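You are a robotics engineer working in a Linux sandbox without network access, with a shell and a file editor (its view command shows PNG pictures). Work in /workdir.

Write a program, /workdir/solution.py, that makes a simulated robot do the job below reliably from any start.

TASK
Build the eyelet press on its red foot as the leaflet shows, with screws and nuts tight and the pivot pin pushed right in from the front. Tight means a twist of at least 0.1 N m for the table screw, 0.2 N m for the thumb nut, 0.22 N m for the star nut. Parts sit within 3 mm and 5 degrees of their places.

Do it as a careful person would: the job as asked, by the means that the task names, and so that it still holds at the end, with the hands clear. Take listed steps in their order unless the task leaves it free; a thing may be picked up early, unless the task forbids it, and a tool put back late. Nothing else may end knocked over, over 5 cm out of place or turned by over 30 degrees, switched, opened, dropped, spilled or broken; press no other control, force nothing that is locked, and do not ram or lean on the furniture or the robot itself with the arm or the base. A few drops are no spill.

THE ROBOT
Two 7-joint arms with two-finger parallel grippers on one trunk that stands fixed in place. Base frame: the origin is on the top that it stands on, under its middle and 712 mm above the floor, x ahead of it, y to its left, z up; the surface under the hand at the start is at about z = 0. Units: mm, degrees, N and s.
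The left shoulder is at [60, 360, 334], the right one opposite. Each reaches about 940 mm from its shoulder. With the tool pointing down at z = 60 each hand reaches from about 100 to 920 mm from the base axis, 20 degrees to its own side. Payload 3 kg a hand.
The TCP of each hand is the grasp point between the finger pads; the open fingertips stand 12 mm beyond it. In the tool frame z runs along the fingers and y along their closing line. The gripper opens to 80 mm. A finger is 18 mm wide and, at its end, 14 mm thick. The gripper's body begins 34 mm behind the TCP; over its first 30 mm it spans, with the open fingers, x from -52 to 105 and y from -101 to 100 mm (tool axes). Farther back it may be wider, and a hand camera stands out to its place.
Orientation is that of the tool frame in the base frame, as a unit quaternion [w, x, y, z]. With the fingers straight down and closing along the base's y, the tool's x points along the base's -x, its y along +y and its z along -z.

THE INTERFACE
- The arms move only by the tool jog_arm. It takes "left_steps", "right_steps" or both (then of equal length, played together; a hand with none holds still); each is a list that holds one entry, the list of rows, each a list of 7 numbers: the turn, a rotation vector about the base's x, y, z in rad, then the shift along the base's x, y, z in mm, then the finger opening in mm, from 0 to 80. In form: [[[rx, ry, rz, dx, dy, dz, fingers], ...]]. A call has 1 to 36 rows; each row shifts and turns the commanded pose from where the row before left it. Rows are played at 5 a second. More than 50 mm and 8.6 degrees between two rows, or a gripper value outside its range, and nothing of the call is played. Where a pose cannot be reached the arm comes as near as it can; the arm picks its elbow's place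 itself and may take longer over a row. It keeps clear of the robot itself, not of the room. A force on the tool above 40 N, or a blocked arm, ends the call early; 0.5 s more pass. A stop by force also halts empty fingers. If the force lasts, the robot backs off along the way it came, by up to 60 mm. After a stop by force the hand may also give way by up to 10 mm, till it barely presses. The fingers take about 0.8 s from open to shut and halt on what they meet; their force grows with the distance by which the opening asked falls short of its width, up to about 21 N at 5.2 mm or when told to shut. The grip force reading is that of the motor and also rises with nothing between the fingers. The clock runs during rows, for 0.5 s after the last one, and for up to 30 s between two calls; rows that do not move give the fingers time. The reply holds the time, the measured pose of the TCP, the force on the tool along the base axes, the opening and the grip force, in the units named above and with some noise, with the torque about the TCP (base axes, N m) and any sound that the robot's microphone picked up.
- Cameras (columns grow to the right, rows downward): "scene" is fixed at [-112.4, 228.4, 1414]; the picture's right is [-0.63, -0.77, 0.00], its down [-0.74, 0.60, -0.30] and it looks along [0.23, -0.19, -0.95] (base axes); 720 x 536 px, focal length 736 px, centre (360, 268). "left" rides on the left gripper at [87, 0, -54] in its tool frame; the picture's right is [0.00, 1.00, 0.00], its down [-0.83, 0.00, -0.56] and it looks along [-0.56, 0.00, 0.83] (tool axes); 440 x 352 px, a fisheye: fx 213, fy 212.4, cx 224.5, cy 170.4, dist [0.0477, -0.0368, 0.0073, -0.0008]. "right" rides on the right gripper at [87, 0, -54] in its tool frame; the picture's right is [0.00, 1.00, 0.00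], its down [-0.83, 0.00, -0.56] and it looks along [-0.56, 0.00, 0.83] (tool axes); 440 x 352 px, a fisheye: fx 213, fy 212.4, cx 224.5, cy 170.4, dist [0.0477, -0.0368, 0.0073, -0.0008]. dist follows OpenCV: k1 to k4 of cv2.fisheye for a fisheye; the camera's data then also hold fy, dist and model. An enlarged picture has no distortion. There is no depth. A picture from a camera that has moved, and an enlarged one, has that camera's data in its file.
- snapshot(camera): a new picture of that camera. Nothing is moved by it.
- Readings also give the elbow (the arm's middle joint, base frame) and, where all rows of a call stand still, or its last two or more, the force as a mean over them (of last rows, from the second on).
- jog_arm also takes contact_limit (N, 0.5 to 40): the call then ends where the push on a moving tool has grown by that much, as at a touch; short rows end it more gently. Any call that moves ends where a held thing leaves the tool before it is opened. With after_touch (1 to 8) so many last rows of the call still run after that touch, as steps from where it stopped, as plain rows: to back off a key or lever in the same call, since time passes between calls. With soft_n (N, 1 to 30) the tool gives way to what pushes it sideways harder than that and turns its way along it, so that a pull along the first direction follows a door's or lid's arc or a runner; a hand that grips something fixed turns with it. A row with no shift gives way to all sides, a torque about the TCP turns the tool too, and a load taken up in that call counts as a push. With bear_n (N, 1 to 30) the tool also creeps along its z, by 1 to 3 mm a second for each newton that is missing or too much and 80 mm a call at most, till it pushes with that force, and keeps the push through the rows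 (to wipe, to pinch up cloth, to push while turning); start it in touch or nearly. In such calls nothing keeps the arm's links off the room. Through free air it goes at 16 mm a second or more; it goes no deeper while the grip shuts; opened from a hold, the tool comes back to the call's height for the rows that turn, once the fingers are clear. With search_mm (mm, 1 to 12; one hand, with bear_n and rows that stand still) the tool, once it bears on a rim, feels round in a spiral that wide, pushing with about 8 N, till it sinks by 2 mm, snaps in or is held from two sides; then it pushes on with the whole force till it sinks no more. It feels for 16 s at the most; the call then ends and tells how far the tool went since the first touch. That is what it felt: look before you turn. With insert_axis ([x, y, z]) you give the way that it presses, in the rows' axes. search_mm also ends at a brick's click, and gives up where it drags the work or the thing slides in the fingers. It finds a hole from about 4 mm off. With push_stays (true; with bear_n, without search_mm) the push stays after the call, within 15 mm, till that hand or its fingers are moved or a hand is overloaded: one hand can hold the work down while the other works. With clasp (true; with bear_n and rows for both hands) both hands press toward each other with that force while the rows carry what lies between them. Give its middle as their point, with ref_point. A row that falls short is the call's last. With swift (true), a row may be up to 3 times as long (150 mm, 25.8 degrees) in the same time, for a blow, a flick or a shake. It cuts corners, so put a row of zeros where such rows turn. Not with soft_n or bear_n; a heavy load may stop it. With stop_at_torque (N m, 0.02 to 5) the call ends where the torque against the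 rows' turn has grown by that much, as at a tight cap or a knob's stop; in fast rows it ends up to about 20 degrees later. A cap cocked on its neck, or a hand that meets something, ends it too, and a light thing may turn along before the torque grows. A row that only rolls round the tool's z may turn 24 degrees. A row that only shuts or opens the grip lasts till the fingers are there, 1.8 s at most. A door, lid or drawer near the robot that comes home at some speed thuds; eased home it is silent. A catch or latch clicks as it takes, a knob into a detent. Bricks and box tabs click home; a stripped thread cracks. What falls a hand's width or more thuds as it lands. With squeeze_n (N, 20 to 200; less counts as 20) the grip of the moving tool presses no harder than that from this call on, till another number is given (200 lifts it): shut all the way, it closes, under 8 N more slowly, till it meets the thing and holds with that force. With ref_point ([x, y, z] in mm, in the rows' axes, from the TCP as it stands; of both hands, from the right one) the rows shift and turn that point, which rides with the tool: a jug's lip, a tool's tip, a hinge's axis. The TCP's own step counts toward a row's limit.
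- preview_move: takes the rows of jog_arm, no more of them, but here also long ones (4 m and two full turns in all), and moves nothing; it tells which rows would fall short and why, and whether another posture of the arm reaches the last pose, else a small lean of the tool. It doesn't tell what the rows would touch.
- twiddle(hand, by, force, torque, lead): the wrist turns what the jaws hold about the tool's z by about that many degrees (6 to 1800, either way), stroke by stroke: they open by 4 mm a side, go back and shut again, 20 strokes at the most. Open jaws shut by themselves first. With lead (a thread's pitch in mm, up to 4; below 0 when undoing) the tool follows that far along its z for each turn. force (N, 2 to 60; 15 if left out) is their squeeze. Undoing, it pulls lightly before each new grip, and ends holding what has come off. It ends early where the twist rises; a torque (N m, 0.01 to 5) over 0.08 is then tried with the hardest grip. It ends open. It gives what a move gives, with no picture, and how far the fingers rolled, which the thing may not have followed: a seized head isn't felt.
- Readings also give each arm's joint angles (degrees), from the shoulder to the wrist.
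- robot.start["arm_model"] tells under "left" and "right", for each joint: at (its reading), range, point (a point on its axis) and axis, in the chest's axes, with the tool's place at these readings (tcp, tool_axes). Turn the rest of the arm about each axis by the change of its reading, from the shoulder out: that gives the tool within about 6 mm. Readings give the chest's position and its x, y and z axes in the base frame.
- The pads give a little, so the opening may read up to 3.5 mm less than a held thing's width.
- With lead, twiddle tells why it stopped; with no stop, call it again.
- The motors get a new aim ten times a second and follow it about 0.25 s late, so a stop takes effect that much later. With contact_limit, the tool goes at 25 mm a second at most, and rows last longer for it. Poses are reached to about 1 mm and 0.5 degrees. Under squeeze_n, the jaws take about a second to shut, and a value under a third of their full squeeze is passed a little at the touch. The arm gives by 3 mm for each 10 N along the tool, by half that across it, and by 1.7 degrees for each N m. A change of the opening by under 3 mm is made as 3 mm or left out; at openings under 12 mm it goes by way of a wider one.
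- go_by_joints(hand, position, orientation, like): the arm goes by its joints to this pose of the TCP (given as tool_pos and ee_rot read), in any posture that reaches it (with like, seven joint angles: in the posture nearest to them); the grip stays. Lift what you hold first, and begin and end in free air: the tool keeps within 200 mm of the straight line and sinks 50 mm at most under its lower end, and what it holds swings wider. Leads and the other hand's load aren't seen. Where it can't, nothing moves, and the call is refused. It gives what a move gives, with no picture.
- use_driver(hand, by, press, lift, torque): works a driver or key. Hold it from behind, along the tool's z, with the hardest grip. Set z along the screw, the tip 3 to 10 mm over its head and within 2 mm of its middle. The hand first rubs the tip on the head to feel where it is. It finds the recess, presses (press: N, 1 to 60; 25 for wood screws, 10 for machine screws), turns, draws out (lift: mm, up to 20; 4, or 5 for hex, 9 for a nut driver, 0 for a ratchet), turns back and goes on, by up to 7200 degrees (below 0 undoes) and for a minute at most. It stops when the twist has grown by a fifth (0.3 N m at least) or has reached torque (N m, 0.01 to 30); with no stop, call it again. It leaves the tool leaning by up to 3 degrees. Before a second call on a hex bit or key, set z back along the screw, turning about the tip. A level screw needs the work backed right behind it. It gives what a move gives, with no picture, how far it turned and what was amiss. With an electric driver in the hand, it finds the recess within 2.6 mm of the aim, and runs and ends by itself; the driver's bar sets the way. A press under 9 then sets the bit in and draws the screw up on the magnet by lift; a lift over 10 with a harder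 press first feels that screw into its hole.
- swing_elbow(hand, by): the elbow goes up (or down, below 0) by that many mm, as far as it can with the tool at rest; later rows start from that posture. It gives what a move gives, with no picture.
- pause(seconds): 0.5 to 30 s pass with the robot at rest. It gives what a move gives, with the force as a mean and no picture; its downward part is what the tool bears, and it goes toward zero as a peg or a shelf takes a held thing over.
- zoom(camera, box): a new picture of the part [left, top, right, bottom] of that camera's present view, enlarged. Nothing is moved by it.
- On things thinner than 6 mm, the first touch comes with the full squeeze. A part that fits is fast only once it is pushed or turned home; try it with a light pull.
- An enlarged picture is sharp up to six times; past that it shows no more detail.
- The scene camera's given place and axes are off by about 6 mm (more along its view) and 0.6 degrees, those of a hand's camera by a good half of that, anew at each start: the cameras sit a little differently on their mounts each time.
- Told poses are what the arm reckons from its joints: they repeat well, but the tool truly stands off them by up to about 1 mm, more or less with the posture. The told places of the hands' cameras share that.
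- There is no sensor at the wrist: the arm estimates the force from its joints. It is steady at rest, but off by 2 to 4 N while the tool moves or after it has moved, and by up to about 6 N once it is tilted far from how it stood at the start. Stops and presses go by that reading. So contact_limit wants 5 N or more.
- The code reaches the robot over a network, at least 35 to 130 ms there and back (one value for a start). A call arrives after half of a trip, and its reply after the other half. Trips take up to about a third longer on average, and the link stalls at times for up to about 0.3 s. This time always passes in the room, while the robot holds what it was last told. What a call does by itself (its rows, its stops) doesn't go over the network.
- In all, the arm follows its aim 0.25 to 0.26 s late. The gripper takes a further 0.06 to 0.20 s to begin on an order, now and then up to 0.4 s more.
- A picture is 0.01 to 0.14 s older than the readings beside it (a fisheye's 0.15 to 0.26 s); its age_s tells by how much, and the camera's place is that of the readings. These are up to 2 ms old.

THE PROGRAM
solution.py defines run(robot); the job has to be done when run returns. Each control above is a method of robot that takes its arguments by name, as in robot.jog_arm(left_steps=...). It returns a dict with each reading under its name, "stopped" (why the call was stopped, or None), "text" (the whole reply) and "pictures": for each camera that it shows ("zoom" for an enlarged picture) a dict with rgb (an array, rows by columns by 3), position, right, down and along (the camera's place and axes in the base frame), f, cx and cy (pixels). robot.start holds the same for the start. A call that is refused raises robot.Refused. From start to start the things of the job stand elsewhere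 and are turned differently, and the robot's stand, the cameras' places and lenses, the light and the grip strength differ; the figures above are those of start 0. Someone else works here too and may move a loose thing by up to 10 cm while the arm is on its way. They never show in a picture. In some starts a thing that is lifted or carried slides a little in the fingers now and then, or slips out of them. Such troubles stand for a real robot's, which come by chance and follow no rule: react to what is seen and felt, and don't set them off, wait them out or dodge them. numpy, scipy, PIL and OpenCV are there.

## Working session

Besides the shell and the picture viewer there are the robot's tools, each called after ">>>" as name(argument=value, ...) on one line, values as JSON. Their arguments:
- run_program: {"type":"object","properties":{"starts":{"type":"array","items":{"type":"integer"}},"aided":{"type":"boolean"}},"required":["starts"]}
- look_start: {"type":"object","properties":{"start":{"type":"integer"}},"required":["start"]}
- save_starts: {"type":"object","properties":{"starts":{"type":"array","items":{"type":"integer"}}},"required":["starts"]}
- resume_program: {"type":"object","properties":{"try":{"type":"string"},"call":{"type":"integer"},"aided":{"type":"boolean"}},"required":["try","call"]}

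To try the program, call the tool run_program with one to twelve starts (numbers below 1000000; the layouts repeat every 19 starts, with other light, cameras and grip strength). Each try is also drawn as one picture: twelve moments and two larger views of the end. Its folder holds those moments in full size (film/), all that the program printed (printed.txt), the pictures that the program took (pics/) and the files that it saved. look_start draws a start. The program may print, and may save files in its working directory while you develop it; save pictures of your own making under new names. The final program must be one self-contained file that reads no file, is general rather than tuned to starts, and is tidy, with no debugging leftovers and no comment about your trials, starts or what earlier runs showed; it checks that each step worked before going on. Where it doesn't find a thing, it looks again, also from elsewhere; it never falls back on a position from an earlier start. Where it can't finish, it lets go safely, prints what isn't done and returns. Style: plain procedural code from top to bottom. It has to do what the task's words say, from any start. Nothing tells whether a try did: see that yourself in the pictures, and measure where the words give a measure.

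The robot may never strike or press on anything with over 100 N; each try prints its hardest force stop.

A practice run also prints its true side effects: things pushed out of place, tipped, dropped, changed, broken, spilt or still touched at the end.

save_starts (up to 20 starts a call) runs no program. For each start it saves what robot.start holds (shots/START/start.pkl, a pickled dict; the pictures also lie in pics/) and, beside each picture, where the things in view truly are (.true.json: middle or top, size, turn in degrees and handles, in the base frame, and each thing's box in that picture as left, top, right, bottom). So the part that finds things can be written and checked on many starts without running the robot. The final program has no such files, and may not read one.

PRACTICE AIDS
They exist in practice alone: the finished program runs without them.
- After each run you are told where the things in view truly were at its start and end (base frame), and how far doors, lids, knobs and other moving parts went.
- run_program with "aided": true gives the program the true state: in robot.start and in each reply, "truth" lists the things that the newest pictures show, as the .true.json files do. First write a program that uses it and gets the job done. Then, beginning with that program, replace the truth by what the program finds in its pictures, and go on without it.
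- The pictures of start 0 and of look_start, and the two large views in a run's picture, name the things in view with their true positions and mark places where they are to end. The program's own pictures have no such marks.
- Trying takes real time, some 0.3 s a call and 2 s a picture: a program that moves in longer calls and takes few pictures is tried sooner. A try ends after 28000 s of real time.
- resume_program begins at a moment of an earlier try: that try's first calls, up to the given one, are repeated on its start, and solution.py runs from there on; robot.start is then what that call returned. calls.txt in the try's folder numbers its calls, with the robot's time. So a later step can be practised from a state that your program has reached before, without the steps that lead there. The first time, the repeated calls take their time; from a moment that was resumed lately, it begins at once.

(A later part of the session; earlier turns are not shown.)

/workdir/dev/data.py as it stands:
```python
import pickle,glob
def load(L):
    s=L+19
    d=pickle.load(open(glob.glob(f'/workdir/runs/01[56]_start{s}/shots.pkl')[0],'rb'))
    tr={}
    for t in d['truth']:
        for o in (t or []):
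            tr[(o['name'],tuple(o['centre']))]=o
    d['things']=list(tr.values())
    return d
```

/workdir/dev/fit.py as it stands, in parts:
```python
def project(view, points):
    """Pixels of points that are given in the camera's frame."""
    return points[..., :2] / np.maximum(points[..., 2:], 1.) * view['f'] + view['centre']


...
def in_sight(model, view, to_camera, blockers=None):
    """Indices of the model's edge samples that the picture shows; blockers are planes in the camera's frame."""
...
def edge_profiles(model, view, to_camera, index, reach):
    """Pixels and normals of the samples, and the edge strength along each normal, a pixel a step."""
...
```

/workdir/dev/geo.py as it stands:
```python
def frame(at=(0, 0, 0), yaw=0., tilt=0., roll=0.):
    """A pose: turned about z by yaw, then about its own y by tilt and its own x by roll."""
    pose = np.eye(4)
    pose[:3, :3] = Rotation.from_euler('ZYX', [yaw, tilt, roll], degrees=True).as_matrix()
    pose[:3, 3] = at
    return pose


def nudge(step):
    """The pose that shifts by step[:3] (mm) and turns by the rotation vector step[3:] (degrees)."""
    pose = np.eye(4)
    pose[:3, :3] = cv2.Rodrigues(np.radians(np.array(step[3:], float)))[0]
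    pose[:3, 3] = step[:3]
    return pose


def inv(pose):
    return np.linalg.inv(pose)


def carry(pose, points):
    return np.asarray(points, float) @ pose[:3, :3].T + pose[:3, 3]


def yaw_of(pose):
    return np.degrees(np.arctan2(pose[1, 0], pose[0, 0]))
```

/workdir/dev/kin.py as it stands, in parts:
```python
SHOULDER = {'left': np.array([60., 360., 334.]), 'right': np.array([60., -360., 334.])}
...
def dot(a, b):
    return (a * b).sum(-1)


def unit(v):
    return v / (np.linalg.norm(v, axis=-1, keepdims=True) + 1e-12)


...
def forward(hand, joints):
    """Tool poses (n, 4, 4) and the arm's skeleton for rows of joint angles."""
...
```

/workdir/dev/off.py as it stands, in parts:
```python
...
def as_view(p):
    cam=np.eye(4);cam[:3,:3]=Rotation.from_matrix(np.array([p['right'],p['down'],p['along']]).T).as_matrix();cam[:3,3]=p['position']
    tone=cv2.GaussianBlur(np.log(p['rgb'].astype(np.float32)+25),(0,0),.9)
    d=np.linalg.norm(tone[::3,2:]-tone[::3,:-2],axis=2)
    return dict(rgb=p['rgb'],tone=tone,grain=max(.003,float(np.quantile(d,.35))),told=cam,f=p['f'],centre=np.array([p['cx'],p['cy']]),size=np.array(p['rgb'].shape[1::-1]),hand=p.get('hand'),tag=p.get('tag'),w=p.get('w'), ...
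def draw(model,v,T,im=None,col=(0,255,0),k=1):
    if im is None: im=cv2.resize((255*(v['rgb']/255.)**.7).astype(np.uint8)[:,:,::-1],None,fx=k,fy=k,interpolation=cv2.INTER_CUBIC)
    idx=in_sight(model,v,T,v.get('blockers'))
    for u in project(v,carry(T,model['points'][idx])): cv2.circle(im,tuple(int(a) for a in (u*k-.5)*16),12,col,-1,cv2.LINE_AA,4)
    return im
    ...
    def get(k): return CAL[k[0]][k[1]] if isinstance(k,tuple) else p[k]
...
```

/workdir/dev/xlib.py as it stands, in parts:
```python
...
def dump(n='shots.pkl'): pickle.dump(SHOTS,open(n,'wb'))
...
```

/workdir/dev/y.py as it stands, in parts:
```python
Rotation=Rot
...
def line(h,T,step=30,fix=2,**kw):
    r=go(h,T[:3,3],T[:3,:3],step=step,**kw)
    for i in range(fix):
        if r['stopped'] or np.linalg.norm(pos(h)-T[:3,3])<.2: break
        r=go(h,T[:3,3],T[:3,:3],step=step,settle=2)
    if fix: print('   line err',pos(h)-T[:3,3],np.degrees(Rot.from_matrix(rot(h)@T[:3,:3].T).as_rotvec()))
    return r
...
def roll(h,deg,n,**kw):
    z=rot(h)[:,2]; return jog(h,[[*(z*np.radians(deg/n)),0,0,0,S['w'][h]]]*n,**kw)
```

View /workdir/tmp/a.png

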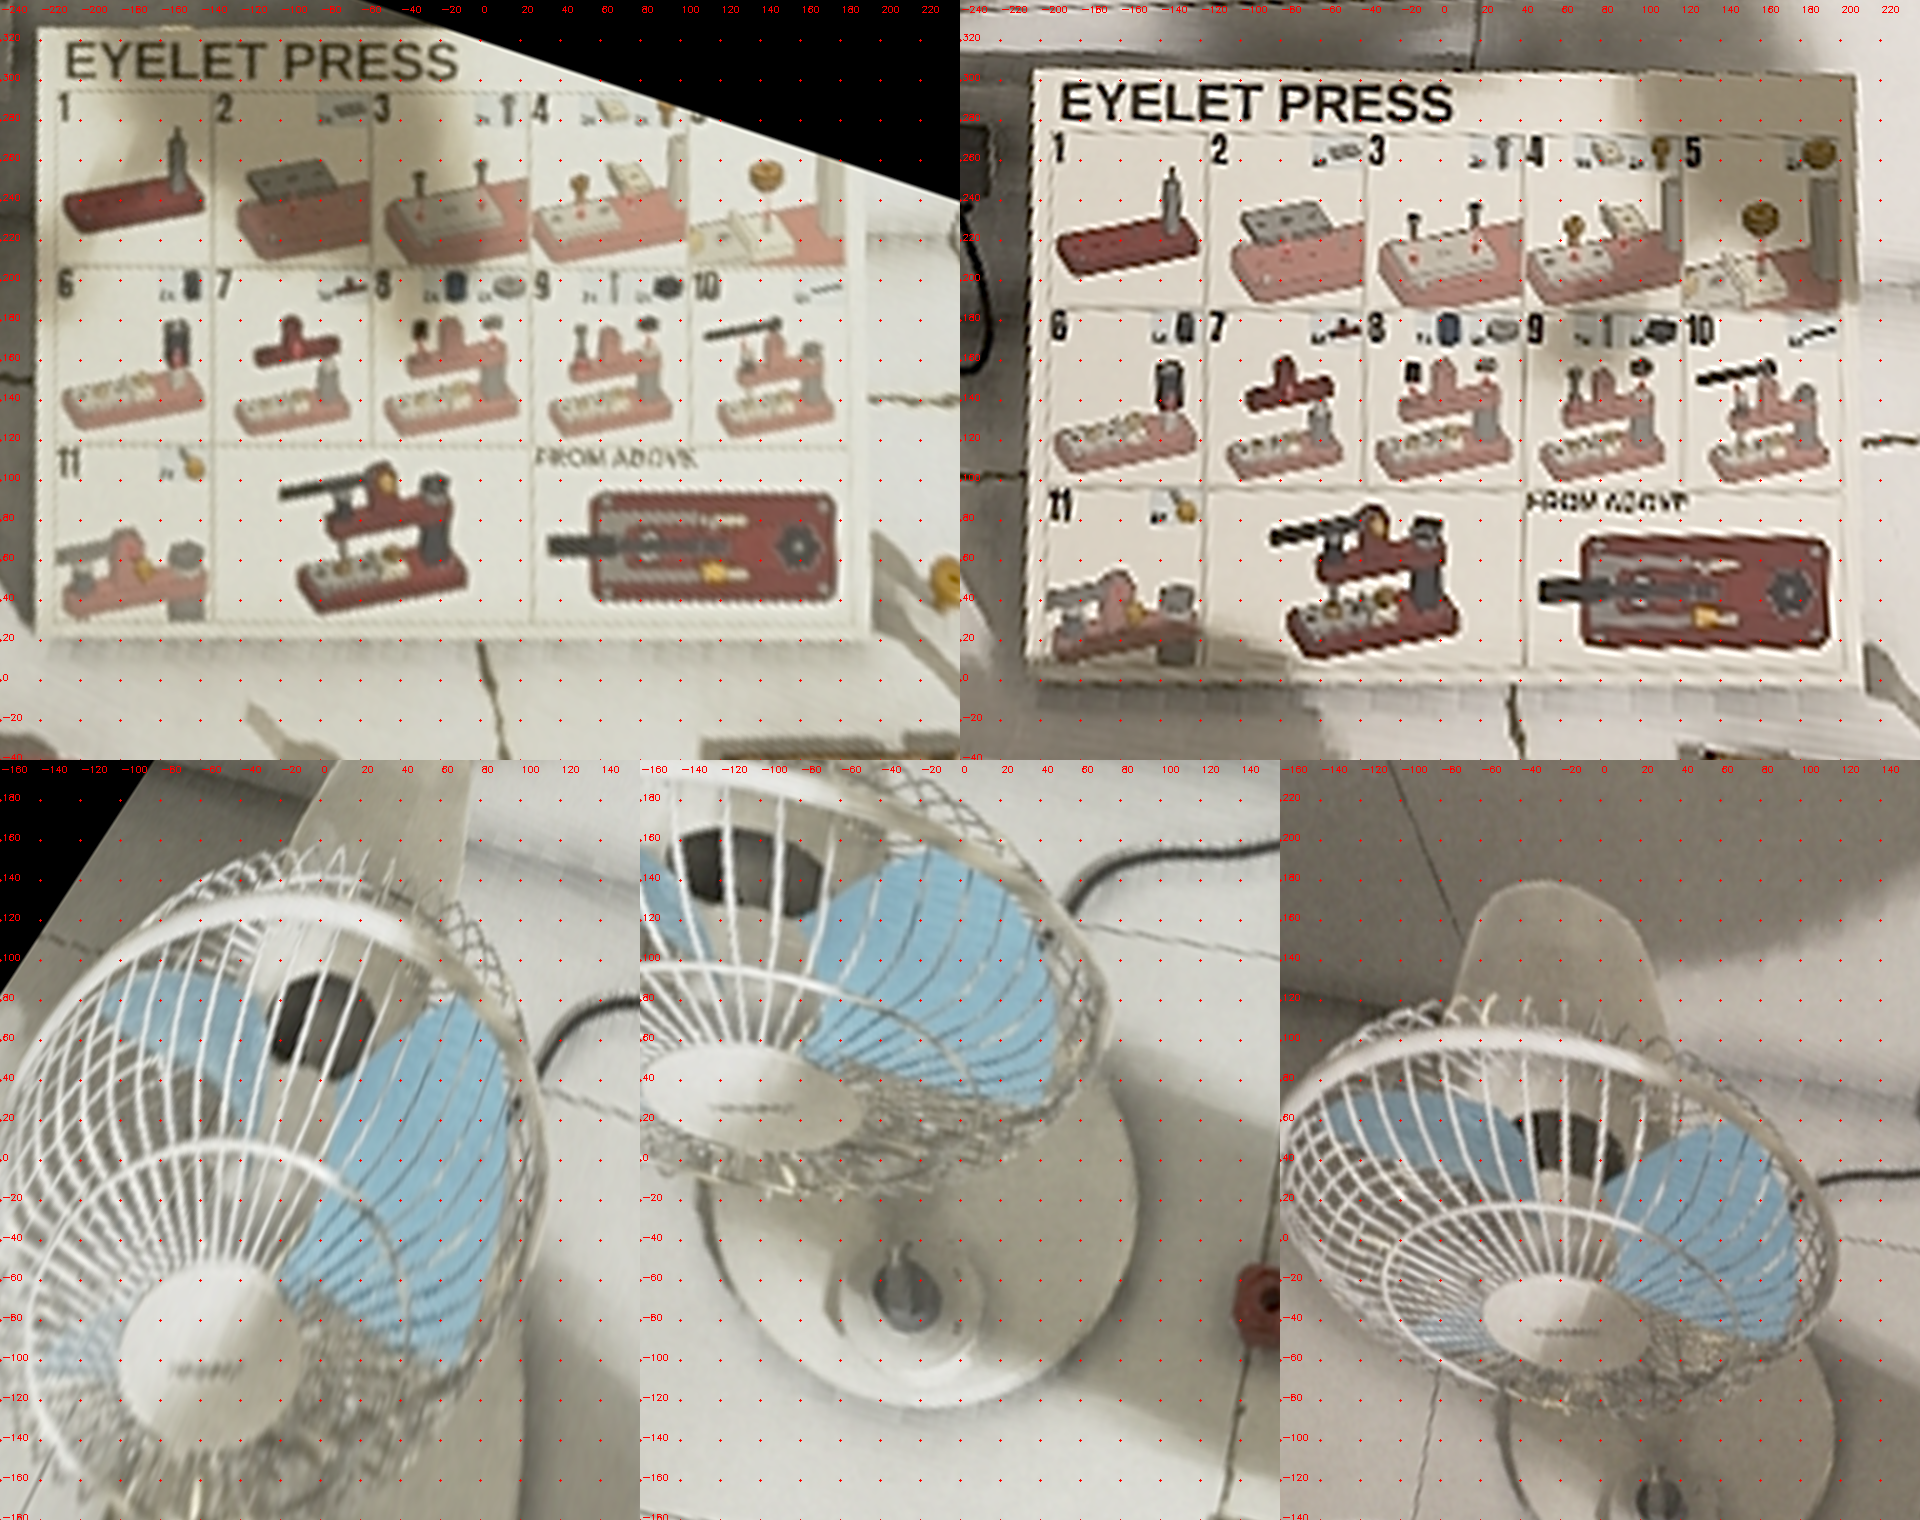

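```bash
cd /workdir; cat > dev/mod.py <<'E'
def disc(width, x=0., y=0., sides=36):
    a = np.arange(sides) * 2 * np.pi / sides
    return np.c_[x + width / 2 * np.cos(a), y + width / 2 * np.sin(a)]


def oblong(length, width, x=0., y=0., corner=0., steps=5):
    outline = []
    for k, (sx, sy) in enumerate([(1, 1), (-1, 1), (-1, -1), (1, -1)]):
        for a in (k + np.linspace(0, 1, steps if corner else 1)) * np.pi / 2:
            outline.append([x + sx * (length / 2 - corner) + corner * np.cos(a),
                            y + sy * (width / 2 - corner) + corner * np.sin(a)])
    return np.array(outline)


def prism(outline, low, high, use='tbs', at=np.eye(4), weight=1., taper=1.):
    """A piece of a model. Its edges in use: t(op), b(ottom), s(ides); h marks a hole's rim or a line."""
    ring = np.asarray(outline, float)
    return dict(lower=np.c_[ring, np.full(len(ring), low)], upper=np.c_[ring * taper, np.full(len(ring), high)],
                use=use, at=at, weight=weight)


def hole(outline, height, at=np.eye(4), weight=2.):
    return prism(outline, height, height, 'th', at, weight)


def lathed(at, *steps):
    """The pieces of a round thing, from its (place along the axis, width, edges in use up to there)."""
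    return [prism(disc(a[1]), a[0], b[0], b[2], at, taper=b[1] / a[1]) for a, b in zip(steps, steps[1:])]


def between(a, b, gap):
    """Points from a to b, ends included, no farther apart than the gap."""
    return np.linspace(a, b, 1 + int(np.ceil(np.linalg.norm(b - a, axis=-1).max() / gap)))


def edges_of(piece):
    """Rows of point, direction, the two faces' normals, whether only an outline shows, and length."""
    lower, upper, use = piece['lower'], piece['upper'], piece['use']
    side = np.roll(lower, -1, 0) - lower
    up = np.array([0, 0, 1.])
    out = unit(np.cross(side, upper - lower))
    gap = np.clip(np.linalg.norm(side, axis=1).sum() / 70, .8, 6)
    rows = []
    for i in range(len(lower)):
        following = (i + 1) % len(lower)
        for mark, a, b, one, two in (('t', upper[i], upper[following], up, up if 'h' in use else out[i]),
                                     ('b', lower[i], lower[following], -up, out[i]),
                                     ('s', lower[i], upper[i], out[i - 1], out[i])):
            length = np.linalg.norm(b - a)
            count = int(np.clip(length / gap, 1, 20 if mark == 's' else 60))
            for s in (np.arange(count) + .5) / count if mark in use else ():
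                rows.append([*(a + s * (b - a)), *unit(b - a), *one, *two, mark == 's' and one @ two > .8, length / count])
    return np.array(rows).reshape(-1, 14)


def skin_of(piece, gap):
    """Points all over a piece's surface."""
    lower, upper = piece['lower'], piece['upper']
    both = np.stack([lower, upper], 1)
    rims = np.concatenate([between(a, b, gap)[:-1] for a, b in zip(both, np.roll(both, -1, 0))])
    stations = [np.tile(lower.mean(0), (len(rims), 1)), rims[:, 0], rims[:, 1], np.tile(upper.mean(0), (len(rims), 1))]
    points = np.concatenate([between(a, b, gap).reshape(-1, 3) for a, b in zip(stations[1:] + stations[:1], stations[2:] + stations[:2])
                             if a is not stations[3]])
    points = np.r_[rims[:, 1], rims[:, 0], points]
    return carry(piece['at'], points[np.unique(np.round(points / (.7 * gap)), axis=0, return_index=True)[1]])


def build(*pieces, gap=3.):
    """A model: its edges, the planes that bound each solid piece, and its skin. The first piece gives its colour."""
    rows, planes, skin = [], [], []
    for piece in pieces:
        edges, at = edges_of(piece), piece['at']
        rows.append(np.c_[carry(at, edges[:, :3]), (edges[:, 3:12].reshape(-1, 3) @ at[:3, :3].T).reshape(-1, 9),
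                          edges[:, 12], edges[:, 13] * piece['weight']])
        if 'h' not in piece['use']:
            normals = np.r_[disc(2, sides=16) @ np.eye(2, 3), [[0, 0, 1], [0, 0, -1]]]
            low, high = ((piece[end] @ normals.T).max(0) for end in ('lower', 'upper'))
            reach = np.r_[np.minimum(low, high)[:16] - .3, high[16] - .2, low[17] - .2]
            reach[:16] -= .007 * (reach[0] + reach[8]) * (len(piece['lower']) > 30)
            planes.append(np.c_[normals, -reach] @ inv(at))
            skin.append(skin_of(piece, gap))
    rows = np.concatenate(rows)
    return dict(points=rows[:, :3], along=rows[:, 3:6], face1=rows[:, 6:9], face2=rows[:, 9:12], smooth=rows[:, 12] > 0,
                weight=rows[:, 13], planes=np.array(planes), skin=np.concatenate(skin),
                patch=skin[0][::1 + len(skin[0]) // 150])
E
cat > dev/parts.py <<'E'
SIDEWAYS, OTHER_SIDE, LENGTHWAYS = frame(roll=90), frame(roll=-90), frame(tilt=90)
SHEET, CAGE = frame(tilt=-63.2), frame((0, 0, 265), tilt=-90)
CHEEK = [[34.3, 22], [66.3, 22], [66.3, 71], [59.3, 78], [41.3, 78], [34.3, 71]]
STAR = disc(2, sides=48) * (17.25 + 1.93 * np.cos(np.arange(48) * np.pi / 4))[:, None]
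MODELS = dict(
    foot=build(prism(oblong(194, 84, 50, 0, 12), 0, 20), hole(disc(10.3), 20),
               *[hole(disc(5.8, x), 20) for x in (-28, 28)],
               *[prism(disc(11.1, x, side * y, 6), 20, 24.3, 'ts') for x, y in ((-33, 35), (137, 31)) for side in (1, -1)],
               prism(disc(6.1, 63), 20, 40.4, 's'), prism(oblong(20, 20, 117), 20, 98.5, 'bs', weight=2),
               prism(oblong(16.5, 16.5, 117), 98.5, 101.7, 't'), prism(disc(8, 117), 101.7, 121.2, 's'), gap=4),
    tray=build(prism(oblong(199, 148), 0, 8, 'tb'), prism(oblong(90.7, 32, -50, 52, 4), 8, 17.5, 't'),
               prism(oblong(32, 32, 22.2, 52, 4), 8, 19.8, 't'), hole(disc(10.4, 22.2, 52), 19.8),
               prism(oblong(32, 32, 72.1, 52, 4), 8, 37.5, 't'), prism(oblong(11.7, 23.8, -24), 8, 13, 't'),
               *[prism(oblong(7.3, 6, x, y), 8, 20.5, 't') for x in (61.5, 78) for y in (-36.5, -50.3)], gap=5),
    leaflet=build(prism(oblong(297, 420, 148.5), -2, 0, 't', SHEET),
                  *[hole(oblong(88, 80, 141 + 88 * row, 80 * column), 0, SHEET, .5) for row in (0, 1) for column in range(-2, 3)],
                  *[hole(oblong(88, width, 53, y), 0, SHEET, .5) for width, y in ((80, 160), (160, 40), (160, -120))], gap=10),
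    fan=build(*lathed(CAGE, (-5, 200, ''), (28, 268, ''), (38, 268, 'tb'), (73, 185, 't'), (81, 90, 't')),
              prism(disc(100), -110, -5, 's', CAGE), prism(disc(205, -10), 0, 22, 't'),
              prism(disc(60, 40), 22, 220, ''), prism(disc(70, -62), 22, 55, ''), gap=12),
    driver=build(prism(disc(26.5), -24, -5, 'bs', LENGTHWAYS),
                 *lathed(LENGTHWAYS, (-103, 16, ''), (-99, 29, 'bs'), (-93, 34, 's'), (-87, 34, 'st'), (-50, 34, 's'),
                         (-24, 26.5, 's')), *lathed(LENGTHWAYS, (-5, 26.5, ''), (0, 17, 'st')),
                 prism(disc(6.2), 0, 84, 'st', LENGTHWAYS), *lathed(LENGTHWAYS, (84, 5.6, ''), (95, 5.4, 's'), (99, 1.5, 's'))),
    table=build(prism(oblong(80, 54, corner=4.2), 0, 8), hole(disc(10.9), 8), *[hole(disc(6.65, x), 8) for x in (-28, 28)]),
    screw=build(prism(disc(11), 17.7, 20.5), prism(disc(5.9), 0, 17.7, 's'), prism(disc(9), 20.5, 22, 't'), gap=2),
    anvil=build(prism(disc(20), 20.5, 30), prism(disc(9.8), 0, 20.5, 's'), prism(disc(5), 30, 34, 't', weight=.3)),
    guide=build(prism(oblong(36, 48, corner=2), 0, 10), prism(oblong(5, 48, -15.5), 10, 18, 'ts'), hole(disc(6.6, 4), 10)),
    thumb=build(prism(disc(25.8), 6.8, 16), prism(disc(15), 0, 6.8, 'bs'), hole(disc(6.3), 16)),
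    tube=build(prism(oblong(32, 32, corner=3.4), 0, 60), hole(oblong(20.9, 20.9), 60)),
    arm=build(prism(oblong(156, 34, 59, 0, 7.8), 0, 21.6), hole(oblong(20.6, 20.6, 117), 21.6), hole(disc(13), 22),
              prism(disc(30.9, sides=12), 21.6, 24.6, 't'), prism(CHEEK, 6.7, 12.7, at=SIDEWAYS),
              prism(CHEEK, -12.7, -6.7, at=SIDEWAYS), prism(oblong(3, 13.4, 35.8), 22, 56.9, 't'),
              hole(disc(8.8, 50.3, 65), 12.7, SIDEWAYS), hole(disc(8.8, 50.3, -65), 12.7, OTHER_SIDE)),
    spring=build(prism(disc(22.6), 0, 26)),
    collar=build(prism(disc(32), 0, 8), hole(disc(9), 8)),
    ram=build(prism(disc(22), 79.5, 88), prism(disc(11.8), 0, 79.5, 's')),
    star=build(prism(STAR, 5, 16), prism(disc(18), 0, 5, 'bs'), hole(disc(8.5), 16)),
    lever=build(prism(disc(17.6), -130, -76, 'bs', LENGTHWAYS), prism(oblong(64, 11.8, -44), -7, 7, 'tb'),
                prism([[-8, -12], [8, -12], [12, -8], [12, 8], [8, 12], [-8, 12], [-12, 8], [-12, -8]], -5.9, 5.9, at=SIDEWAYS),
                hole(disc(9), 5.9, SIDEWAYS), hole(disc(9), 5.9, OTHER_SIDE)),
    pin=build(prism(disc(19), 0, 12, at=SIDEWAYS), prism(disc(8), -36, 0, 's', SIDEWAYS)),
)
E
python - <<'E'
import time
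exec(open('dev/off.py').read());t=time.time();exec(open('dev/parts.py').read());print(time.time()-t)
for n,m in MODELS.items(): print(n,len(m['points']),len(m['skin']),len(m['patch']),m['skin'].min(0),m['skin'].max(0))
E
python - <<'E'
import sys; sys.path.insert(0,'/workdir/dev')
import json,glob
for L in (0,5):
  for f in glob.glob(f'/workdir/shots/{L}/pics/*scene.true.json'):
    j=json.load(open(f)); 
    for t in (j if isinstance(j,list) else j['things']):
        if t['name'] in('press lever','pivot pin','press arm','edge guide'): print(t)
E
```

```text
0.33212757110595703
foot 2272 5092 146 [-47. -42.   0.] [147.   42.  121.2]
tray 674 5650 148 [-99.5 -74.    0. ] [99.5 74.  37.5]
leaflet 1126 2251 141 [   0. -210.    0.] [133.91 210.   265.1 ]
fan 1116 6218 134 [-112.5 -134.     0. ] [110. 134. 399.]
driver 4212 3236 148 [-103.  -17.  -17.] [99. 17. 17.]
table 304 1966 141 [-40. -27.   0.] [40. 27.  8.]
screw 936 350 122 [-5.5 -5.5  0. ] [ 5.5  5.5 22. ]
anvil 1188 386 123 [-10. -10.   0.] [10. 10. 34.]
guide 360 1182 135 [-18. -24.   0.] [18. 24. 18.]
thumb 684 520 120 [-12.9 -12.9   0. ] [12.9 12.9 16. ]
tube 612 1344 150 [-16. -16.   0.] [16. 16. 60.]
arm 798 5332 146 [-19. -17.   0.] [137.  17.  78.]
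spring 792 474 119 [-11.3 -11.3   0. ] [11.3 11.3 26. ]
collar 288 362 121 [-16. -16.   0.] [16. 16.  8.]
ram 1080 932 121 [-11. -11.   0.] [11. 11. 88.]
star 672 724 141 [-19.18 -17.2    0.  ] [19.18 17.2  16.  ]
lever 1164 1422 131 [-130.    -8.8  -12. ] [12.   8.8 12. ]
pin 1296 420 101 [ -9.5 -12.   -9.5] [ 9.5 36.   9.5]
{'name': 'edge guide', 'centre': [218.0, 109.0, 9.0], 'size': [36.0, 48.0, 18.0], 'yaw': 87.0, 'tilt': 0, 'foot_top_z': [0.0, 18.0], 'box': [287, 299, 315, 330]}
{'name': 'press arm', 'centre': [91.0, 177.0, 39.0], 'size': [156.0, 34.0, 78.0], 'yaw': 126.0, 'tilt': 0, 'foot_top_z': [0.0, 78.0], 'box': [295, 346, 333, 429]}
{'name': 'press lever', 'centre': [306.0, -518.0, 11.0], 'size': [142.0, 18.0, 24.0], 'yaw': 23.0, 'tilt': 1, 'foot_top_z': [-3.0, 25.0], 'box': [476, 86, 539, 122]}
{'name': 'pivot pin', 'centre': [317.0, -410.0, 20.0], 'size': [19.0, 19.0, 48.0], 'yaw': -84.0, 'tilt': 90, 'foot_top_z': [9.0, 31.0], 'box': [458, 119, 478, 138]}
{'name': 'edge guide', 'centre': [264.0, 71.0, 9.0], 'size': [36.0, 48.0, 18.0], 'yaw': -4.0, 'tilt': 0, 'foot_top_z': [0.0, 18.0], 'box': [311, 302, 336, 324]}
{'name': 'press arm', 'centre': [281.0, 250.0, 39.0], 'size': [156.0, 34.0, 78.0], 'yaw': -88.0, 'tilt': 0, 'foot_top_z': [0.0, 78.0], 'box': [213, 317, 282, 361]}
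{'name': 'press lever', 'centre': [406.0, -141.0, 11.0], 'size': [142.0, 18.0, 24.0], 'yaw': 92.0, 'tilt': 1, 'foot_top_z': [-3.0, 25.0], 'box': [351, 214, 403, 242]}
{'name': 'pivot pin', 'centre': [312.0, -405.0, 20.0], 'size': [19.0, 19.0, 48.0], 'yaw': -93.0, 'tilt': 90, 'foot_top_z': [9.0, 31.0], 'box': [482, 207, 495, 224]}
```

```bash
cd /workdir; python - <<'E'
s=open('dev/mod.py').read()
a=s.index("    stations = [np.tile"); b=s.index("    points = np.r_[rims[:, 1]")
s=s[:a]+"""    stations = [lower.mean(0), rims[:, 0], rims[:, 1], upper.mean(0)]
    points = np.concatenate([between(a, b, gap).reshape(-1, 3) for a, b in zip(stations, stations[1:])])
"""+s[b:]
open('dev/mod.py','w').write(s)
E
cat > dev/see.py <<'E'
def make_view(camera, picture):
    """A picture with what the searches and fits need of it."""
    told = np.eye(4)
    told[:3, :3] = Rotation.from_matrix(np.array([picture[k] for k in ('right', 'down', 'along')]).T).as_matrix()
    told[:3, 3] = picture['position']
    tone = cv2.GaussianBlur(np.log(picture['rgb'].astype(np.float32) + 25), (0, 0), .9)
    pixels = tone[::4, ::4].reshape(-1, 3)
    light = pixels.sum(1)
    white = np.median(pixels[(light >= np.quantile(light, .6)) & (light <= np.quantile(light, .95))], axis=0)
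    grain = np.quantile(np.linalg.norm(tone[::3, 2:] - tone[::3, :-2], axis=2), .35)
    return dict(camera=camera, told=told, f=picture['f'], centre=np.array([picture['cx'], picture['cy']]), tone=tone,
                size=np.array(tone.shape[1::-1]), white=white, grain=max(.003, float(grain)))


def eye_of(view):
    return view['told'] @ state['mount'][view['camera']]


def sample(view, points):
    """Colours at these places, as lightness, warmth and redness against the picture's white."""
    pixels = project(view, carry(inv(eye_of(view)), points)).astype(np.float32)
    tone = cv2.remap(view['tone'], np.atleast_3d(pixels - .5).reshape(-1, pixels.shape[-2], 2), None, cv2.INTER_LINEAR,
                     borderValue=(9, 9, 9))
    return (tone - view['white']).reshape(points.shape) @ np.array([[1 / 3, 1, .5], [1 / 3, 0, -1], [1 / 3, -1, .5]])


def colour_match(name, colours):
    if name not in COLOURS:
        return np.ones(colours.shape[:-1])
    low, high = np.array(COLOURS[name]).T
    off = np.maximum(np.maximum(low - colours, colours - high), 0) / [.3, .15, .12]
    return np.exp(-.5 * dot(off, off))


def edge_maps(view, spread):
    """How clearly each pixel lies near an edge that runs in each of eight directions."""
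    dx, dy = (cv2.Sobel(view['tone'], cv2.CV_32F, *order) / (4 * view['grain']) for order in ((1, 0), (0, 1)))
    xx, yy, xy = dot(dx, dx), dot(dy, dy), dot(dx, dy)
    power = xx + yy
    ridge = power / (power + 60) * (power > .6 * cv2.dilate(power, np.ones((5, 5))))
    double = np.arctan2(2 * xy, xx - yy)
    disk = cv2.getStructuringElement(cv2.MORPH_ELLIPSE, (2 * spread + 1,) * 2)
    maps = [cv2.dilate(ridge * np.clip(2.5 * np.cos(double - np.float32(k * np.pi / 4)) - 1.3, 0, 1), disk) for k in range(8)]
    return [m - .7 * cv2.blur(m, (12 * spread + 1,) * 2) for m in maps]


def suggest(view, centre, half, wanted, step=2.):
    """For each (name, resting pose, yaws), the likeliest poses within a square of the top."""
    eye, reach = eye_of(view), 75
    to_camera, count = inv(eye), int(half / step)
    maps = edge_maps(view, int(max(1, round(.75 * step * view['f'] / carry(to_camera, centre)[2]))))
    lens = np.array([[view['f'], 0, view['centre'][0] - .5], [0, view['f'], view['centre'][1] - .5], [0, 0, 1]])
    grid = np.stack([*np.meshgrid(*[np.arange(-count, count + 1) * step] * 2), np.zeros((2 * count + 1,) * 2)], -1) + centre
    layers, found = {}, []
    for name, rest, yaws in wanted:
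        model = MODELS[name]
        best, best_yaw = np.zeros(grid.shape[:2], np.float32), np.zeros(grid.shape[:2])
        middle = carry(rest, model['patch'].mean(0))
        tint = cv2.blur(colour_match(name, sample(view, grid + [0, 0, middle[2]])).astype(np.float32), (3, 3))
        tint = cv2.dilate(tint, np.ones((9, 9)))
        for yaw in yaws if tint.max() > .4 else ():
            pose = frame(centre, yaw) @ frame(-middle * [1, 1, 0]) @ rest
            index = in_sight(model, dict(view, size=view['size'] + 4000, centre=view['centre'] + 2000), to_camera @ pose)
            total = np.cumsum(model['weight'][index])
            index = index[np.searchsorted(total, (np.arange(80) + .5) / 80 * total[-1])]
            points = carry(pose, model['points'][index])
            along = project(view, carry(to_camera, points + model['along'][index] @ pose[:3, :3].T)) - project(view, carry(to_camera, points))
            kinds = np.round(np.arctan2(-along[:, 0], along[:, 1]) * 8 / np.pi).astype(int) % 8
            levels = np.round(points[:, 2] / (5 * step)) * 5 * step
            points = eye[:3, 3] + (points - eye[:3, 3]) * ((levels - eye[2, 3]) / (points[:, 2] - eye[2, 3]))[:, None]
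            corners = np.clip(np.round((points - centre)[:, :2] / step).astype(int) + reach, 0, 2 * reach)
            votes = np.zeros_like(best)
            for kind, level, (i, j) in zip(kinds, levels, corners):
                if (kind, level) not in layers:
                    origin = [*(centre[:2] - (count + reach) * step), level, 1]
                    warp = lens @ (to_camera @ np.array([[step, 0, 0, 0], [0, step, 0, 0], origin]).T)[:3]
                    layers[kind, level] = cv2.warpPerspective(maps[kind], warp, (2 * (count + reach) + 1,) * 2,
                                                              flags=cv2.WARP_INVERSE_MAP | cv2.INTER_LINEAR)
                votes += layers[kind, level][j:j + 2 * count + 1, i:i + 2 * count + 1]
            best_yaw[votes > best] = yaw
            best = np.maximum(best, votes)
        best *= tint / 80
        for j, i in np.argwhere((best == cv2.dilate(best, np.ones((9, 9)))) & (best > max(.12, .8 * best.max())))[:4]:
            found.append((best[j, i], name, frame(grid[j, i], best_yaw[j, i]) @ frame(-middle * [1, 1, 0]) @ rest))
    return found


def evidence(name, pose, view):
    """How well a picture bears out the thing at this pose, from 0 to 1, and the share of it that is in sight."""
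    model, to_camera = MODELS[name], inv(eye_of(view)) @ pose
    index = in_sight(model, view, to_camera, view.get('blockers'))
    if len(index) < 12:
        return 0., 0.
    whole = in_sight(model, dict(view, size=view['size'] + 4000, centre=view['centre'] + 2000), to_camera)
    weight = model['weight'][index]
    strength = edge_profiles(model, view, to_camera, index, 8)[2]
    peaks = np.where(strength > .8 * cv2.dilate(strength, np.ones((1, 5))), strength ** 2 / (strength ** 2 + 30), 0)
    hits = cv2.dilate(peaks, np.ones((1, 3)))
    on, beside = weight @ hits[:, 9] / weight.sum(), weight @ hits[:, [1, 3, 15, 17]].mean(1) / weight.sum()
    colour = np.median(sample(view, carry(pose, model['patch'])), axis=0)
    return max(0., on - .5 * beside) * colour_match(name, colour), weight.sum() / model['weight'][whole].sum()
E
cat > dev/offsee.py <<'E'
exec(open('/workdir/dev/off.py').read())
for f in ('parts','see'): exec(open(f'/workdir/dev/{f}.py').read())
sys.path.insert(0,'/workdir/dev')
from data import load
state=dict(mount={k:np.eye(4) for k in ('left','right','scene')})
NAMES={'clamp collar':'collar','table screw':'screw','press ram':'ram','press table':'table','spacer tube':'tube','eyelet anvil':'anvil','star nut':'star','pivot pin':'pin','press arm':'arm','press lever':'lever','thumb nut':'thumb','return spring':'spring','edge guide':'guide'}
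def true_pose(o):
    n=NAMES[o['name']];sk=MODELS[n]['skin'];c=(sk.min(0)+sk.max(0))/2
    return frame(o['centre'],o['yaw'],-1.3 if n=='lever' else 0)@frame(-c)
def mkview(p):
    v=make_view(p.get('hand','scene'),p);v['rgb']=p['rgb'];v['tag']=p.get('tag');return v
def overlay(v,items,k=1):
    im=None
    for n,T in items: im=draw(MODELS[n],v,inv(eye_of(v))@T,im,k=k)
    return im if im is not None else v['rgb'][:,:,::-1].copy()
E
cat > tmp/t.py <<'E'
exec(open('dev/offsee.py').read())
COLOURS={}
import collections
C=collections.defaultdict(list);E=collections.defaultdict(list);MOUNT={}
for L in range(19):
    d=load(L);V=[mkview(p) for p in d['tiles']];state['mount']['scene']=np.eye(4)
    tr=[(NAMES[o['name']],true_pose(o)) for o in d['things'] if o['name'] in NAMES]
    # camera error from detections near the truth
    A=[];B=[]
    for n,T in tr:
        if n not in('table','arm','lever','tube','star','collar','thumb','guide'): continue
        c=carry(T,MODELS[n]['patch'].mean(0))*[1,1,0]
        v=min(V,key=lambda v:np.abs(np.array(v['tag'])-c[:2]).max())
        s=suggest(v,c,36,[(n,frame([0,0,T[2,3]]),[yaw_of(T)])])
        if s:
            sc,_,P=max(s,key=lambda x:x[0])
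            if sc>.3: A.append(T[:3,3]);B.append(P[:3,3])
    A=np.array(A);B=np.array(B);told=V[0]['told']
    from scipy.optimize import least_squares
    def res(x):
        a=carry(inv(told@nudge(x)),A);b=carry(inv(told),B)
        return np.r_[((a[:,:2]/a[:,2:]-b[:,:2]/b[:,2:])*1000).ravel(),x/[6,6,9,.6,.6,.6]]
    r=least_squares(res,np.zeros(6),loss='cauchy');MOUNT[L]=nudge(r.x);state['mount']['scene']=MOUNT[L]
    print(L,len(A),r.x,np.median(B-A,0)[:2],np.abs(r.fun[:-6]).max().round(1))
    for n,T in tr:
        v=min(V,key=lambda v:np.abs(np.array(v['tag'])-T[:2,3]).max());to=inv(eye_of(v))
        x=fit(MODELS[n],[v],lambda x:[to@frame(x[:3])@T@nudge([0,0,0,0,0,x[3]])],[2,2,.5,3],(5,3,2))
        P=frame(x[:3])@T@nudge([0,0,0,0,0,x[3]]);e=evidence(n,P,v);E[n].append(e[0])
        if e[0]>.35: C[n].append(np.median(sample(v,carry(P,MODELS[n]['patch'])),0))
pickle.dump(MOUNT,open('tmp/mount.pkl','wb'))
for n in E:
    c=np.array(C[n]);print(n,np.sort(E[n]).round(2)[[0,1,2,3,len(E[n])//2,-1]],len(c),*[np.sort(c[:,k])[[0,1,-2,-1]] for k in range(3)])
E
time python tmp/t.py
```

```text
0 8 [-0.16 -1.38 -7.63  0.34 -0.1  -0.2 ] [-7.  2.] 1.3
1 8 [ 1.23 -4.12 -2.67  0.49  0.39 -0.42] [-14.   7.] 1.8
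2 8 [-5.37  1.76 -1.32 -0.22 -0.09 -0.03] [ 6. -8.] 1.5
3 8 [ 0.36  3.85 -6.65 -0.36  0.57  0.38] [11. 10.] 1.1
4 8 [  0.86  -1.64 -12.51  -0.38   0.41  -0.07] [6. 6.] 1.5
5 8 [ 2.18 -1.74  9.68  0.27  0.49  0.17] [-4. 14.] 1.0
6 8 [  0.06  -0.05 -10.92   0.1    0.03  -0.59] [-1. -1.] 0.9
7 7 [-0.47 -0.09  1.36  0.23  0.12 -0.45] [-4.  2.] 1.6
8 6 [ 1.66  1.14 -4.04 -0.21  0.29  0.23] [4. 8.] 2.2
9 6 [-1.06  0.2   8.43  0.21 -0.02  0.27] [-4.  1.] 1.1
10 7 [-0.69  0.06  4.23 -0.32  0.31 -0.12] [ 4. 10.] 1.4
11 8 [ 2.26  1.67  3.76 -0.36 -0.3  -0.15] [10. -3.] 1.3
12 7 [ 0.8  -0.48 -9.28  0.3   0.12  0.27] [-8.  2.] 1.5
13 7 [-1.99  1.56 -0.8  -0.19 -0.09  0.15] [ 4. -6.] 1.4
14 8 [-0.55  2.08  5.57 -0.42  0.81  0.29] [10. 14.] 1.5
15 7 [-3.09 -0.72 -1.45  0.28 -0.48  0.16] [ -6. -14.] 1.6
16 6 [-1.74  1.7  -9.61 -0.68 -0.35  0.5 ] [ 12.99 -11.  ] 1.9
17 6 [ 1.18  1.21 -0.13 -0.36  0.76 -0.09] [14. 12.] 1.2
18 8 [ 0.9  -2.8  19.72  0.33  0.51  0.46] [-8. 13.] 1.4
table [0.59 0.6  0.61 0.62 0.69 0.8 ] 19 [-0.88 -0.87 -0.59 -0.58] [0.03 0.03 0.11 0.15] [-0.03 -0.03 -0.   -0.  ]
anvil [0.02 0.56 0.56 0.61 0.67 0.73] 17 [-1.09 -1.06 -0.68 -0.63] [0.61 0.76 1.02 1.06] [-0.23 -0.22 -0.15 -0.12]
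guide [0.02 0.04 0.52 0.55 0.62 0.68] 17 [-0.61 -0.43  0.02  0.02] [0.02 0.03 0.15 0.2 ] [-0.04 -0.04 -0.02 -0.01]
tube [0.04 0.1  0.64 0.64 0.68 0.77] 17 [-1.46 -1.4  -0.86 -0.78] [-0.05 -0.04  0.04  0.08] [-0.01 -0.01  0.01  0.01]
arm [0.48 0.52 0.55 0.57 0.61 0.66] 19 [-1.28 -1.27 -0.98 -0.82] [0.42 0.42 0.53 0.56] [0.15 0.16 0.19 0.23]
collar [0.   0.43 0.5  0.57 0.67 0.76] 18 [-0.92 -0.91 -0.61 -0.59] [0.02 0.03 0.12 0.15] [-0.02 -0.02 -0.   -0.  ]
spring [0.   0.03 0.42 0.45 0.48 0.59] 16 [-1.23 -1.14 -0.81 -0.77] [-0.46 -0.45 -0.28 -0.26] [0.   0.01 0.03 0.04]
ram [0.49 0.49 0.52 0.53 0.59 0.65] 19 [-0.58 -0.55 -0.43 -0.38] [0.02 0.06 0.16 0.16] [-0.03 -0.03 -0.01 -0.  ]
lever [0.12 0.47 0.55 0.58 0.61 0.66] 17 [-1.6  -1.45 -1.1  -1.08] [-0.07 -0.04  0.09  0.1 ] [-0.01 -0.01  0.01  0.02]
pin [0.08 0.11 0.5  0.55 0.59 0.66] 17 [-0.62 -0.58 -0.48 -0.48] [0.97 0.98 1.11 1.14] [-0.4  -0.39 -0.32 -0.31]
screw [0.24 0.28 0.3  0.33 0.43 0.56] 32 [-0.99 -0.96 -0.54 -0.53] [0.09 0.11 0.24 0.25] [-0.03 -0.03 -0.    0.  ]
thumb [0.42 0.62 0.63 0.7  0.75 0.81] 19 [-1.06 -1.05 -0.85 -0.78] [0.46 0.65 0.92 0.93] [-0.21 -0.21 -0.14 -0.06]
star [0.04 0.05 0.06 0.55 0.61 0.76] 14 [-1.39 -1.36 -1.04 -0.92] [-0.02 -0.02  0.09  0.11] [-0.02 -0.01  0.01  0.02]
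real	0m10.469s
user	0m10.095s
sys	0m0.472s
```

```bash
cd /workdir; cat >> dev/parts.py <<'E'
NEUTRAL = (-.05, .03)
COLOURS = dict(foot=((-1.3, -.7), (.4, .7), (.15, .35)), arm=((-1.35, -.7), (.35, .65), (.12, .3)),
               tray=((-.9, -.2), (.55, 1.1), (-.25, -.05)), driver=((-.9, -.2), (-.8, -.3), (-.05, .2)),
               table=((-.95, -.4), (0, .18), NEUTRAL), collar=((-.95, -.4), (0, .18), NEUTRAL),
               screw=((-1, -.2), (0, .25), NEUTRAL), ram=((-.9, -.2), (0, .2), NEUTRAL),
               guide=((-.6, .3), (0, .22), NEUTRAL), spring=((-1.3, -.6), (-.55, -.25), (-.03, .08)),
               anvil=((-1.15, -.4), (.6, 1.15), (-.27, -.1)), thumb=((-1.15, -.4), (.6, 1.15), (-.27, -.1)),
               pin=((-.8, -.2), (.9, 1.3), (-.45, -.28)), tube=((-1.6, -.8), (-.08, .1), NEUTRAL),
               star=((-1.6, -.85), (-.08, .1), NEUTRAL), lever=((-1.7, -.95), (-.08, .1), NEUTRAL))
E
cat > tmp/t.py <<'E'
exec(open('dev/offsee.py').read())
MOUNT=pickle.load(open('tmp/mount.pkl','rb'))
I=np.eye(4)
W=[('foot',I,range(0,360,3)),('tray',I,range(0,360,3)),('driver',frame([0,0,16],0,2),range(0,360,3)),('table',I,range(0,180,6)),('anvil',I,[0]),('guide',I,range(0,360,9)),('thumb',I,[0]),('tube',I,range(0,90,10)),('arm',I,range(0,360,4)),('spring',I,[0]),('collar',I,[0]),('star',I,range(0,60,12)),('lever',frame([0,0,12.3],0,-1.3),range(0,360,4))]
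OUT={}
for L in map(int,sys.argv[1:]):
    d=load(L);V=[mkview(p) for p in d['tiles']];state['mount']['scene']=MOUNT[L]
    tr={NAMES[o['name']]:true_pose(o) for o in d['things'] if o['name'] in NAMES}
    t=time.time();G=[]
    for i,v in enumerate(V): G+=[(s,n,P,i) for s,n,P in suggest(v,np.array([*v['tag'],0.]),120,W)]
    t1=time.time();R={}
    for n,_,_ in W:
        R[n]=[]
        for s,_,T,i in sorted([g for g in G if g[1]==n],key=lambda g:-g[0])[:6]:
            v=V[i];to=inv(eye_of(v));c=frame(carry(T,MODELS[n]['patch'].mean(0)))
            mv=lambda x:c@frame(x[:3],x[3])@inv(c)@T
            P=mv(fit(MODELS[n],[v],lambda x:[to@mv(x)],[3,3,3,4],(6,4,2)))
            R[n].append((*evidence(n,P,v),s,P,i))
    OUT[L]=R;line=''
    for n in R:
        r=sorted(R[n],key=lambda r:-r[0])
        if not r: line+=f' {n}:none';continue
        ref=tr.get(n,r[0][3]);near=lambda P:np.linalg.norm(P[:2,3]-ref[:2,3])<8
        good=[x[0] for x in r if near(x[3])];bad=[x[0] for x in r if not near(x[3])]
        line+=' %s:%d/%d'%(n[:3],100*max(good+[0]),100*max(bad+[0]))
    print(L,'%.0f+%.0f'%(t1-t,time.time()-t1),line,flush=True)
    pickle.dump(R,open(f'tmp/det{L}.pkl','wb'))
E
export OMP_NUM_THREADS=1 OPENBLAS_NUM_THREADS=1; (python tmp/t.py 0 1 2 3 4 5 6 7 8 9 > tmp/o1 &  python tmp/t.py 10 11 12 13 14 15 16 17 18 > tmp/o2; wait); cat tmp/o1 tmp/o2
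```

```text
0 8+0  foo:69/28 tra:50/20 dri:50/39 tab:60/47 anv:69/28 gui:58/45 thu:76/22 tub:71/35 arm:48/6 spr:47/49 col:68/49 sta:75/63 lev:62/58
1 7+0  foo:68/6 tra:68/36 dri:55/12 tab:60/47 anv:70/48 gui:64/41 thu:81/33 tub:65/19 arm:66/13 spr:56/11 col:69/41 sta:63/42 lev:59/43
2 8+0  foo:62/2 tra:62/29 dri:48/39 tab:79/36 anv:0/40 gui:61/36 thu:70/31 tub:66/21 arm:56/9 spr:57/44 col:66/32 sta:60/55 lev:59/41
3 8+0  foo:59/0 tra:51/17 dri:50/36 tab:70/33 anv:61/26 gui:58/41 thu:70/36 tub:71/40 arm:58/16 spr:47/44 col:55/53 sta:59/62 lev:64/0
4 8+0  foo:70/0 tra:51/0 dri:43/27 tab:76/33 anv:69/48 gui:52/42 thu:77/43 tub:66/40 arm:60/3 spr:40/38 col:67/44 sta:63/44 lev:63/42
5 8+0  foo:66/29 tra:58/15 dri:39/30 tab:67/40 anv:69/44 gui:60/43 thu:70/18 tub:72/33 arm:64/15 spr:47/50 col:71/44 sta:72/52 lev:55/35
6 8+0  foo:66/36 tra:49/16 dri:50/30 tab:59/45 anv:59/50 gui:57/44 thu:76/16 tub:68/41 arm:61/21 spr:40/44 col:66/39 sta:66/53 lev:63/38
7 7+0  foo:66/0 tra:47/13 dri:55/34 tab:64/32 anv:64/22 gui:61/49 thu:62/10 tub:67/39 arm:61/11 spr:49/38 col:71/47 sta:0/46 lev:62/40
8 7+0  foo:68/35 tra:53/24 dri:54/33 tab:69/30 anv:56/52 gui:67/46 thu:26/29 tub:70/33 arm:66/13 spr:58/34 col:61/51 sta:57/41 lev:61/18
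9 8+0  foo:64/33 tra:63/28 dri:51/27 tab:79/39 anv:62/24 gui:0/44 thu:71/40 tub:0/37 arm:57/20 spr:39/38 col:47/46 sta:71/37 lev:62/48
10 7+0  foo:65/31 tra:34/0 dri:53/28 tab:62/34 anv:33/24 gui:66/35 thu:71/25 tub:71/18 arm:62/8 spr:56/40 col:73/46 sta:42/16 lev:57/47
11 6+0  foo:65/0 tra:62/15 dri:46/35 tab:64/30 anv:72/30 gui:63/41 thu:65/29 tub:76/39 arm:62/5 spr:58/35 col:68/46 sta:60/52 lev:54/47
12 8+0  foo:64/0 tra:53/16 dri:44/25 tab:68/38 anv:64/23 gui:62/42 thu:74/16 tub:69/45 arm:61/47 spr:45/40 col:66/38 sta:0/53 lev:60/29
13 7+0  foo:71/30 tra:58/21 dri:42/35 tab:69/44 anv:60/30 gui:65/53 thu:75/26 tub:0/38 arm:52/19 spr:0/42 col:65/39 sta:73/59 lev:55/51
14 8+0  foo:69/2 tra:59/20 dri:42/30 tab:76/31 anv:65/44 gui:63/34 thu:73/40 tub:71/37 arm:66/6 spr:37/33 col:58/36 sta:57/59 lev:61/44
15 7+0  foo:66/2 tra:42/16 dri:47/33 tab:64/43 anv:67/44 gui:62/45 thu:75/43 tub:72/27 arm:60/5 spr:50/43 col:68/50 sta:68/59 lev:0/36
16 7+0  foo:70/1 tra:44/6 dri:52/22 tab:75/34 anv:69/39 gui:0/44 thu:76/23 tub:66/42 arm:61/28 spr:0/31 col:0/52 sta:66/41 lev:57/19
17 7+0  foo:70/39 tra:54/0 dri:28/25 tab:69/39 anv:69/33 gui:60/45 thu:77/37 tub:65/35 arm:64/7 spr:55/29 col:45/56 sta:0/44 lev:47/9
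18 8+0  foo:65/32 tra:60/14 dri:55/3 tab:73/39 anv:69/43 gui:56/51 thu:76/41 tub:63/20 arm:55/23 spr:56/43 col:68/48 sta:52/43 lev:64/49
```

```bash
cd /workdir; cat > dev/body.py <<'E'
def hand_boxes(opening):
    """The left half of a hand as boxes (low and high corners) in the tool frame: three of a finger, then the rest."""
    y = opening / 2
    return np.array([[[-10, y, -8], [10, y + 14, 12]], [[-10.5, y, -18], [10.5, y + 21, -8]],
                     [[-10.5, y, -34], [10.5, y + 27, -18]], [[-21, -102, -100], [21, 102, -33.3]],
                     [[-52, -17, -80], [-20, 17, -44]], [[20, -7, -100], [78, 7, -70]], [[75, -15, -85], [107, 15, -47]],
                     [[-44, -44, -160], [44, 44, -100]]])


def hand_balls(opening):
    y = opening / 2
    return np.array([*[[0, side * (y + 8), 2, 15] for side in (1, -1)], *[[0, side * (y + 13), -20, 20] for side in (1, -1)],
                     *[[0, place, height, 29] for place in (-82, -50, -17, 17, 50, 82) for height in (-53, -82)],
                     [-36, 0, -62, 28], [50, 0, -86, 20], [91, 0, -66, 28], [0, 0, -125, 52]])


def carry_balls(poses, balls):
    placed = np.tile(np.asarray(balls, float), (len(poses), 1, 1))
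    placed[..., :3] = placed[..., :3] @ poses[:, :3, :3].transpose(0, 2, 1) + poses[:, None, :3, 3]
    return placed


def arm_balls(hand, joints):
    """Tool poses, and balls (x, y, z, radius) that cover the links from the shoulder to the wrist."""
    poses, s = forward(hand, joints)
    shoulder, z = SHOULDER[hand] + 0 * s['top'], poses[:, :3, 2]
    balls = [(shoulder + way * s['axis2'], 66) for way in (-68, 0, 68)]
    balls += [(shoulder + way * s['upper'], 64) for way in (70, 140, 210, 270)]
    balls += [(s['elbow'] + way * s['axis4'], 64) for way in (-52, 0, 52)]
    balls += [(s['root'] + way * s['fore'] + aside * s['axis6'], radius) for way, aside, radius in
              ((60, 0, 64), (125, 5, 62), (190, 35, 56), (255, 66, 46), (320, 76, 46), (384, 76, 56), (384, 0, 58))]
    balls += [(s['knuckle'] + way * z, 54) for way in (-35, 10, 55)]
    return poses, np.stack([np.c_[centre, np.full(len(z), radius)] for centre, radius in balls], 1)


STAND = np.array([*[[0, 0, z, 26] for z in range(60, 900, 30)], [0, 0, 10, 50], *[[x, 0, 100, 36] for x in (-70, -35, 0, 40)],
                  *[[60 + x, side * 360 + y, z, radius] for side in (1, -1) for x, y, z, radius in
                    ((0, 0, 40, 78), (-70, 0, 50, 92), (0, 0, 110, 68), (0, 0, 180, 66), (0, 0, 250, 68))]])
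E
cat > tmp/t.py <<'E'
exec(open('dev/offsee.py').read());exec(open('dev/body.py').read())
MOUNT=pickle.load(open('tmp/mount.pkl','rb'))
ims=[]
for L,first in ((4,0),(2,0),(9,0),(4,1),(14,1),(12,1)):
    d=load(L);state['mount']['scene']=MOUNT[L];q=d['q'];p=d['full']
    if first:
        s=pickle.load(open(f'shots/{L}/start.pkl','rb'));p=s['pictures']['scene'];q={h:s[h+'_joint angles'] for h in('left','right')};state['mount']['scene']=np.eye(4)
    v=mkview(p)
    B=[STAND]
    for h in q:
        T,b=arm_balls(h,q[h]);B+=[b[0],carry_balls(T,hand_balls(80))[0]]
    B=np.concatenate(B);e=eye_of(v)
    u=np.stack(np.meshgrid(np.arange(720)+.5,np.arange(536)+.5),-1);r=unit(np.dstack([(u-v['centre'])/v['f'],np.ones((536,720))]))
    c=carry(inv(e),B[:,:3]);m=np.zeros((536,720),np.uint8)
    for ci,ri in zip(c,B[:,3]):
        t=r@ci;m|=((ci@ci-t*t<ri*ri)&(t>0)).astype(np.uint8)
    im=v['rgb'][:,:,::-1].copy();im[cv2.morphologyEx(m,cv2.MORPH_GRADIENT,np.ones((2,2)))>0]=(0,0,255);ims.append(im)
cv2.imwrite('tmp/a.png',cv2.resize(np.vstack([np.hstack(ims[:3]),np.hstack(ims[3:])]),None,fx=.85,fy=.85,interpolation=cv2.INTER_AREA))
E
python tmp/t.py
```

```text
(no output)
```

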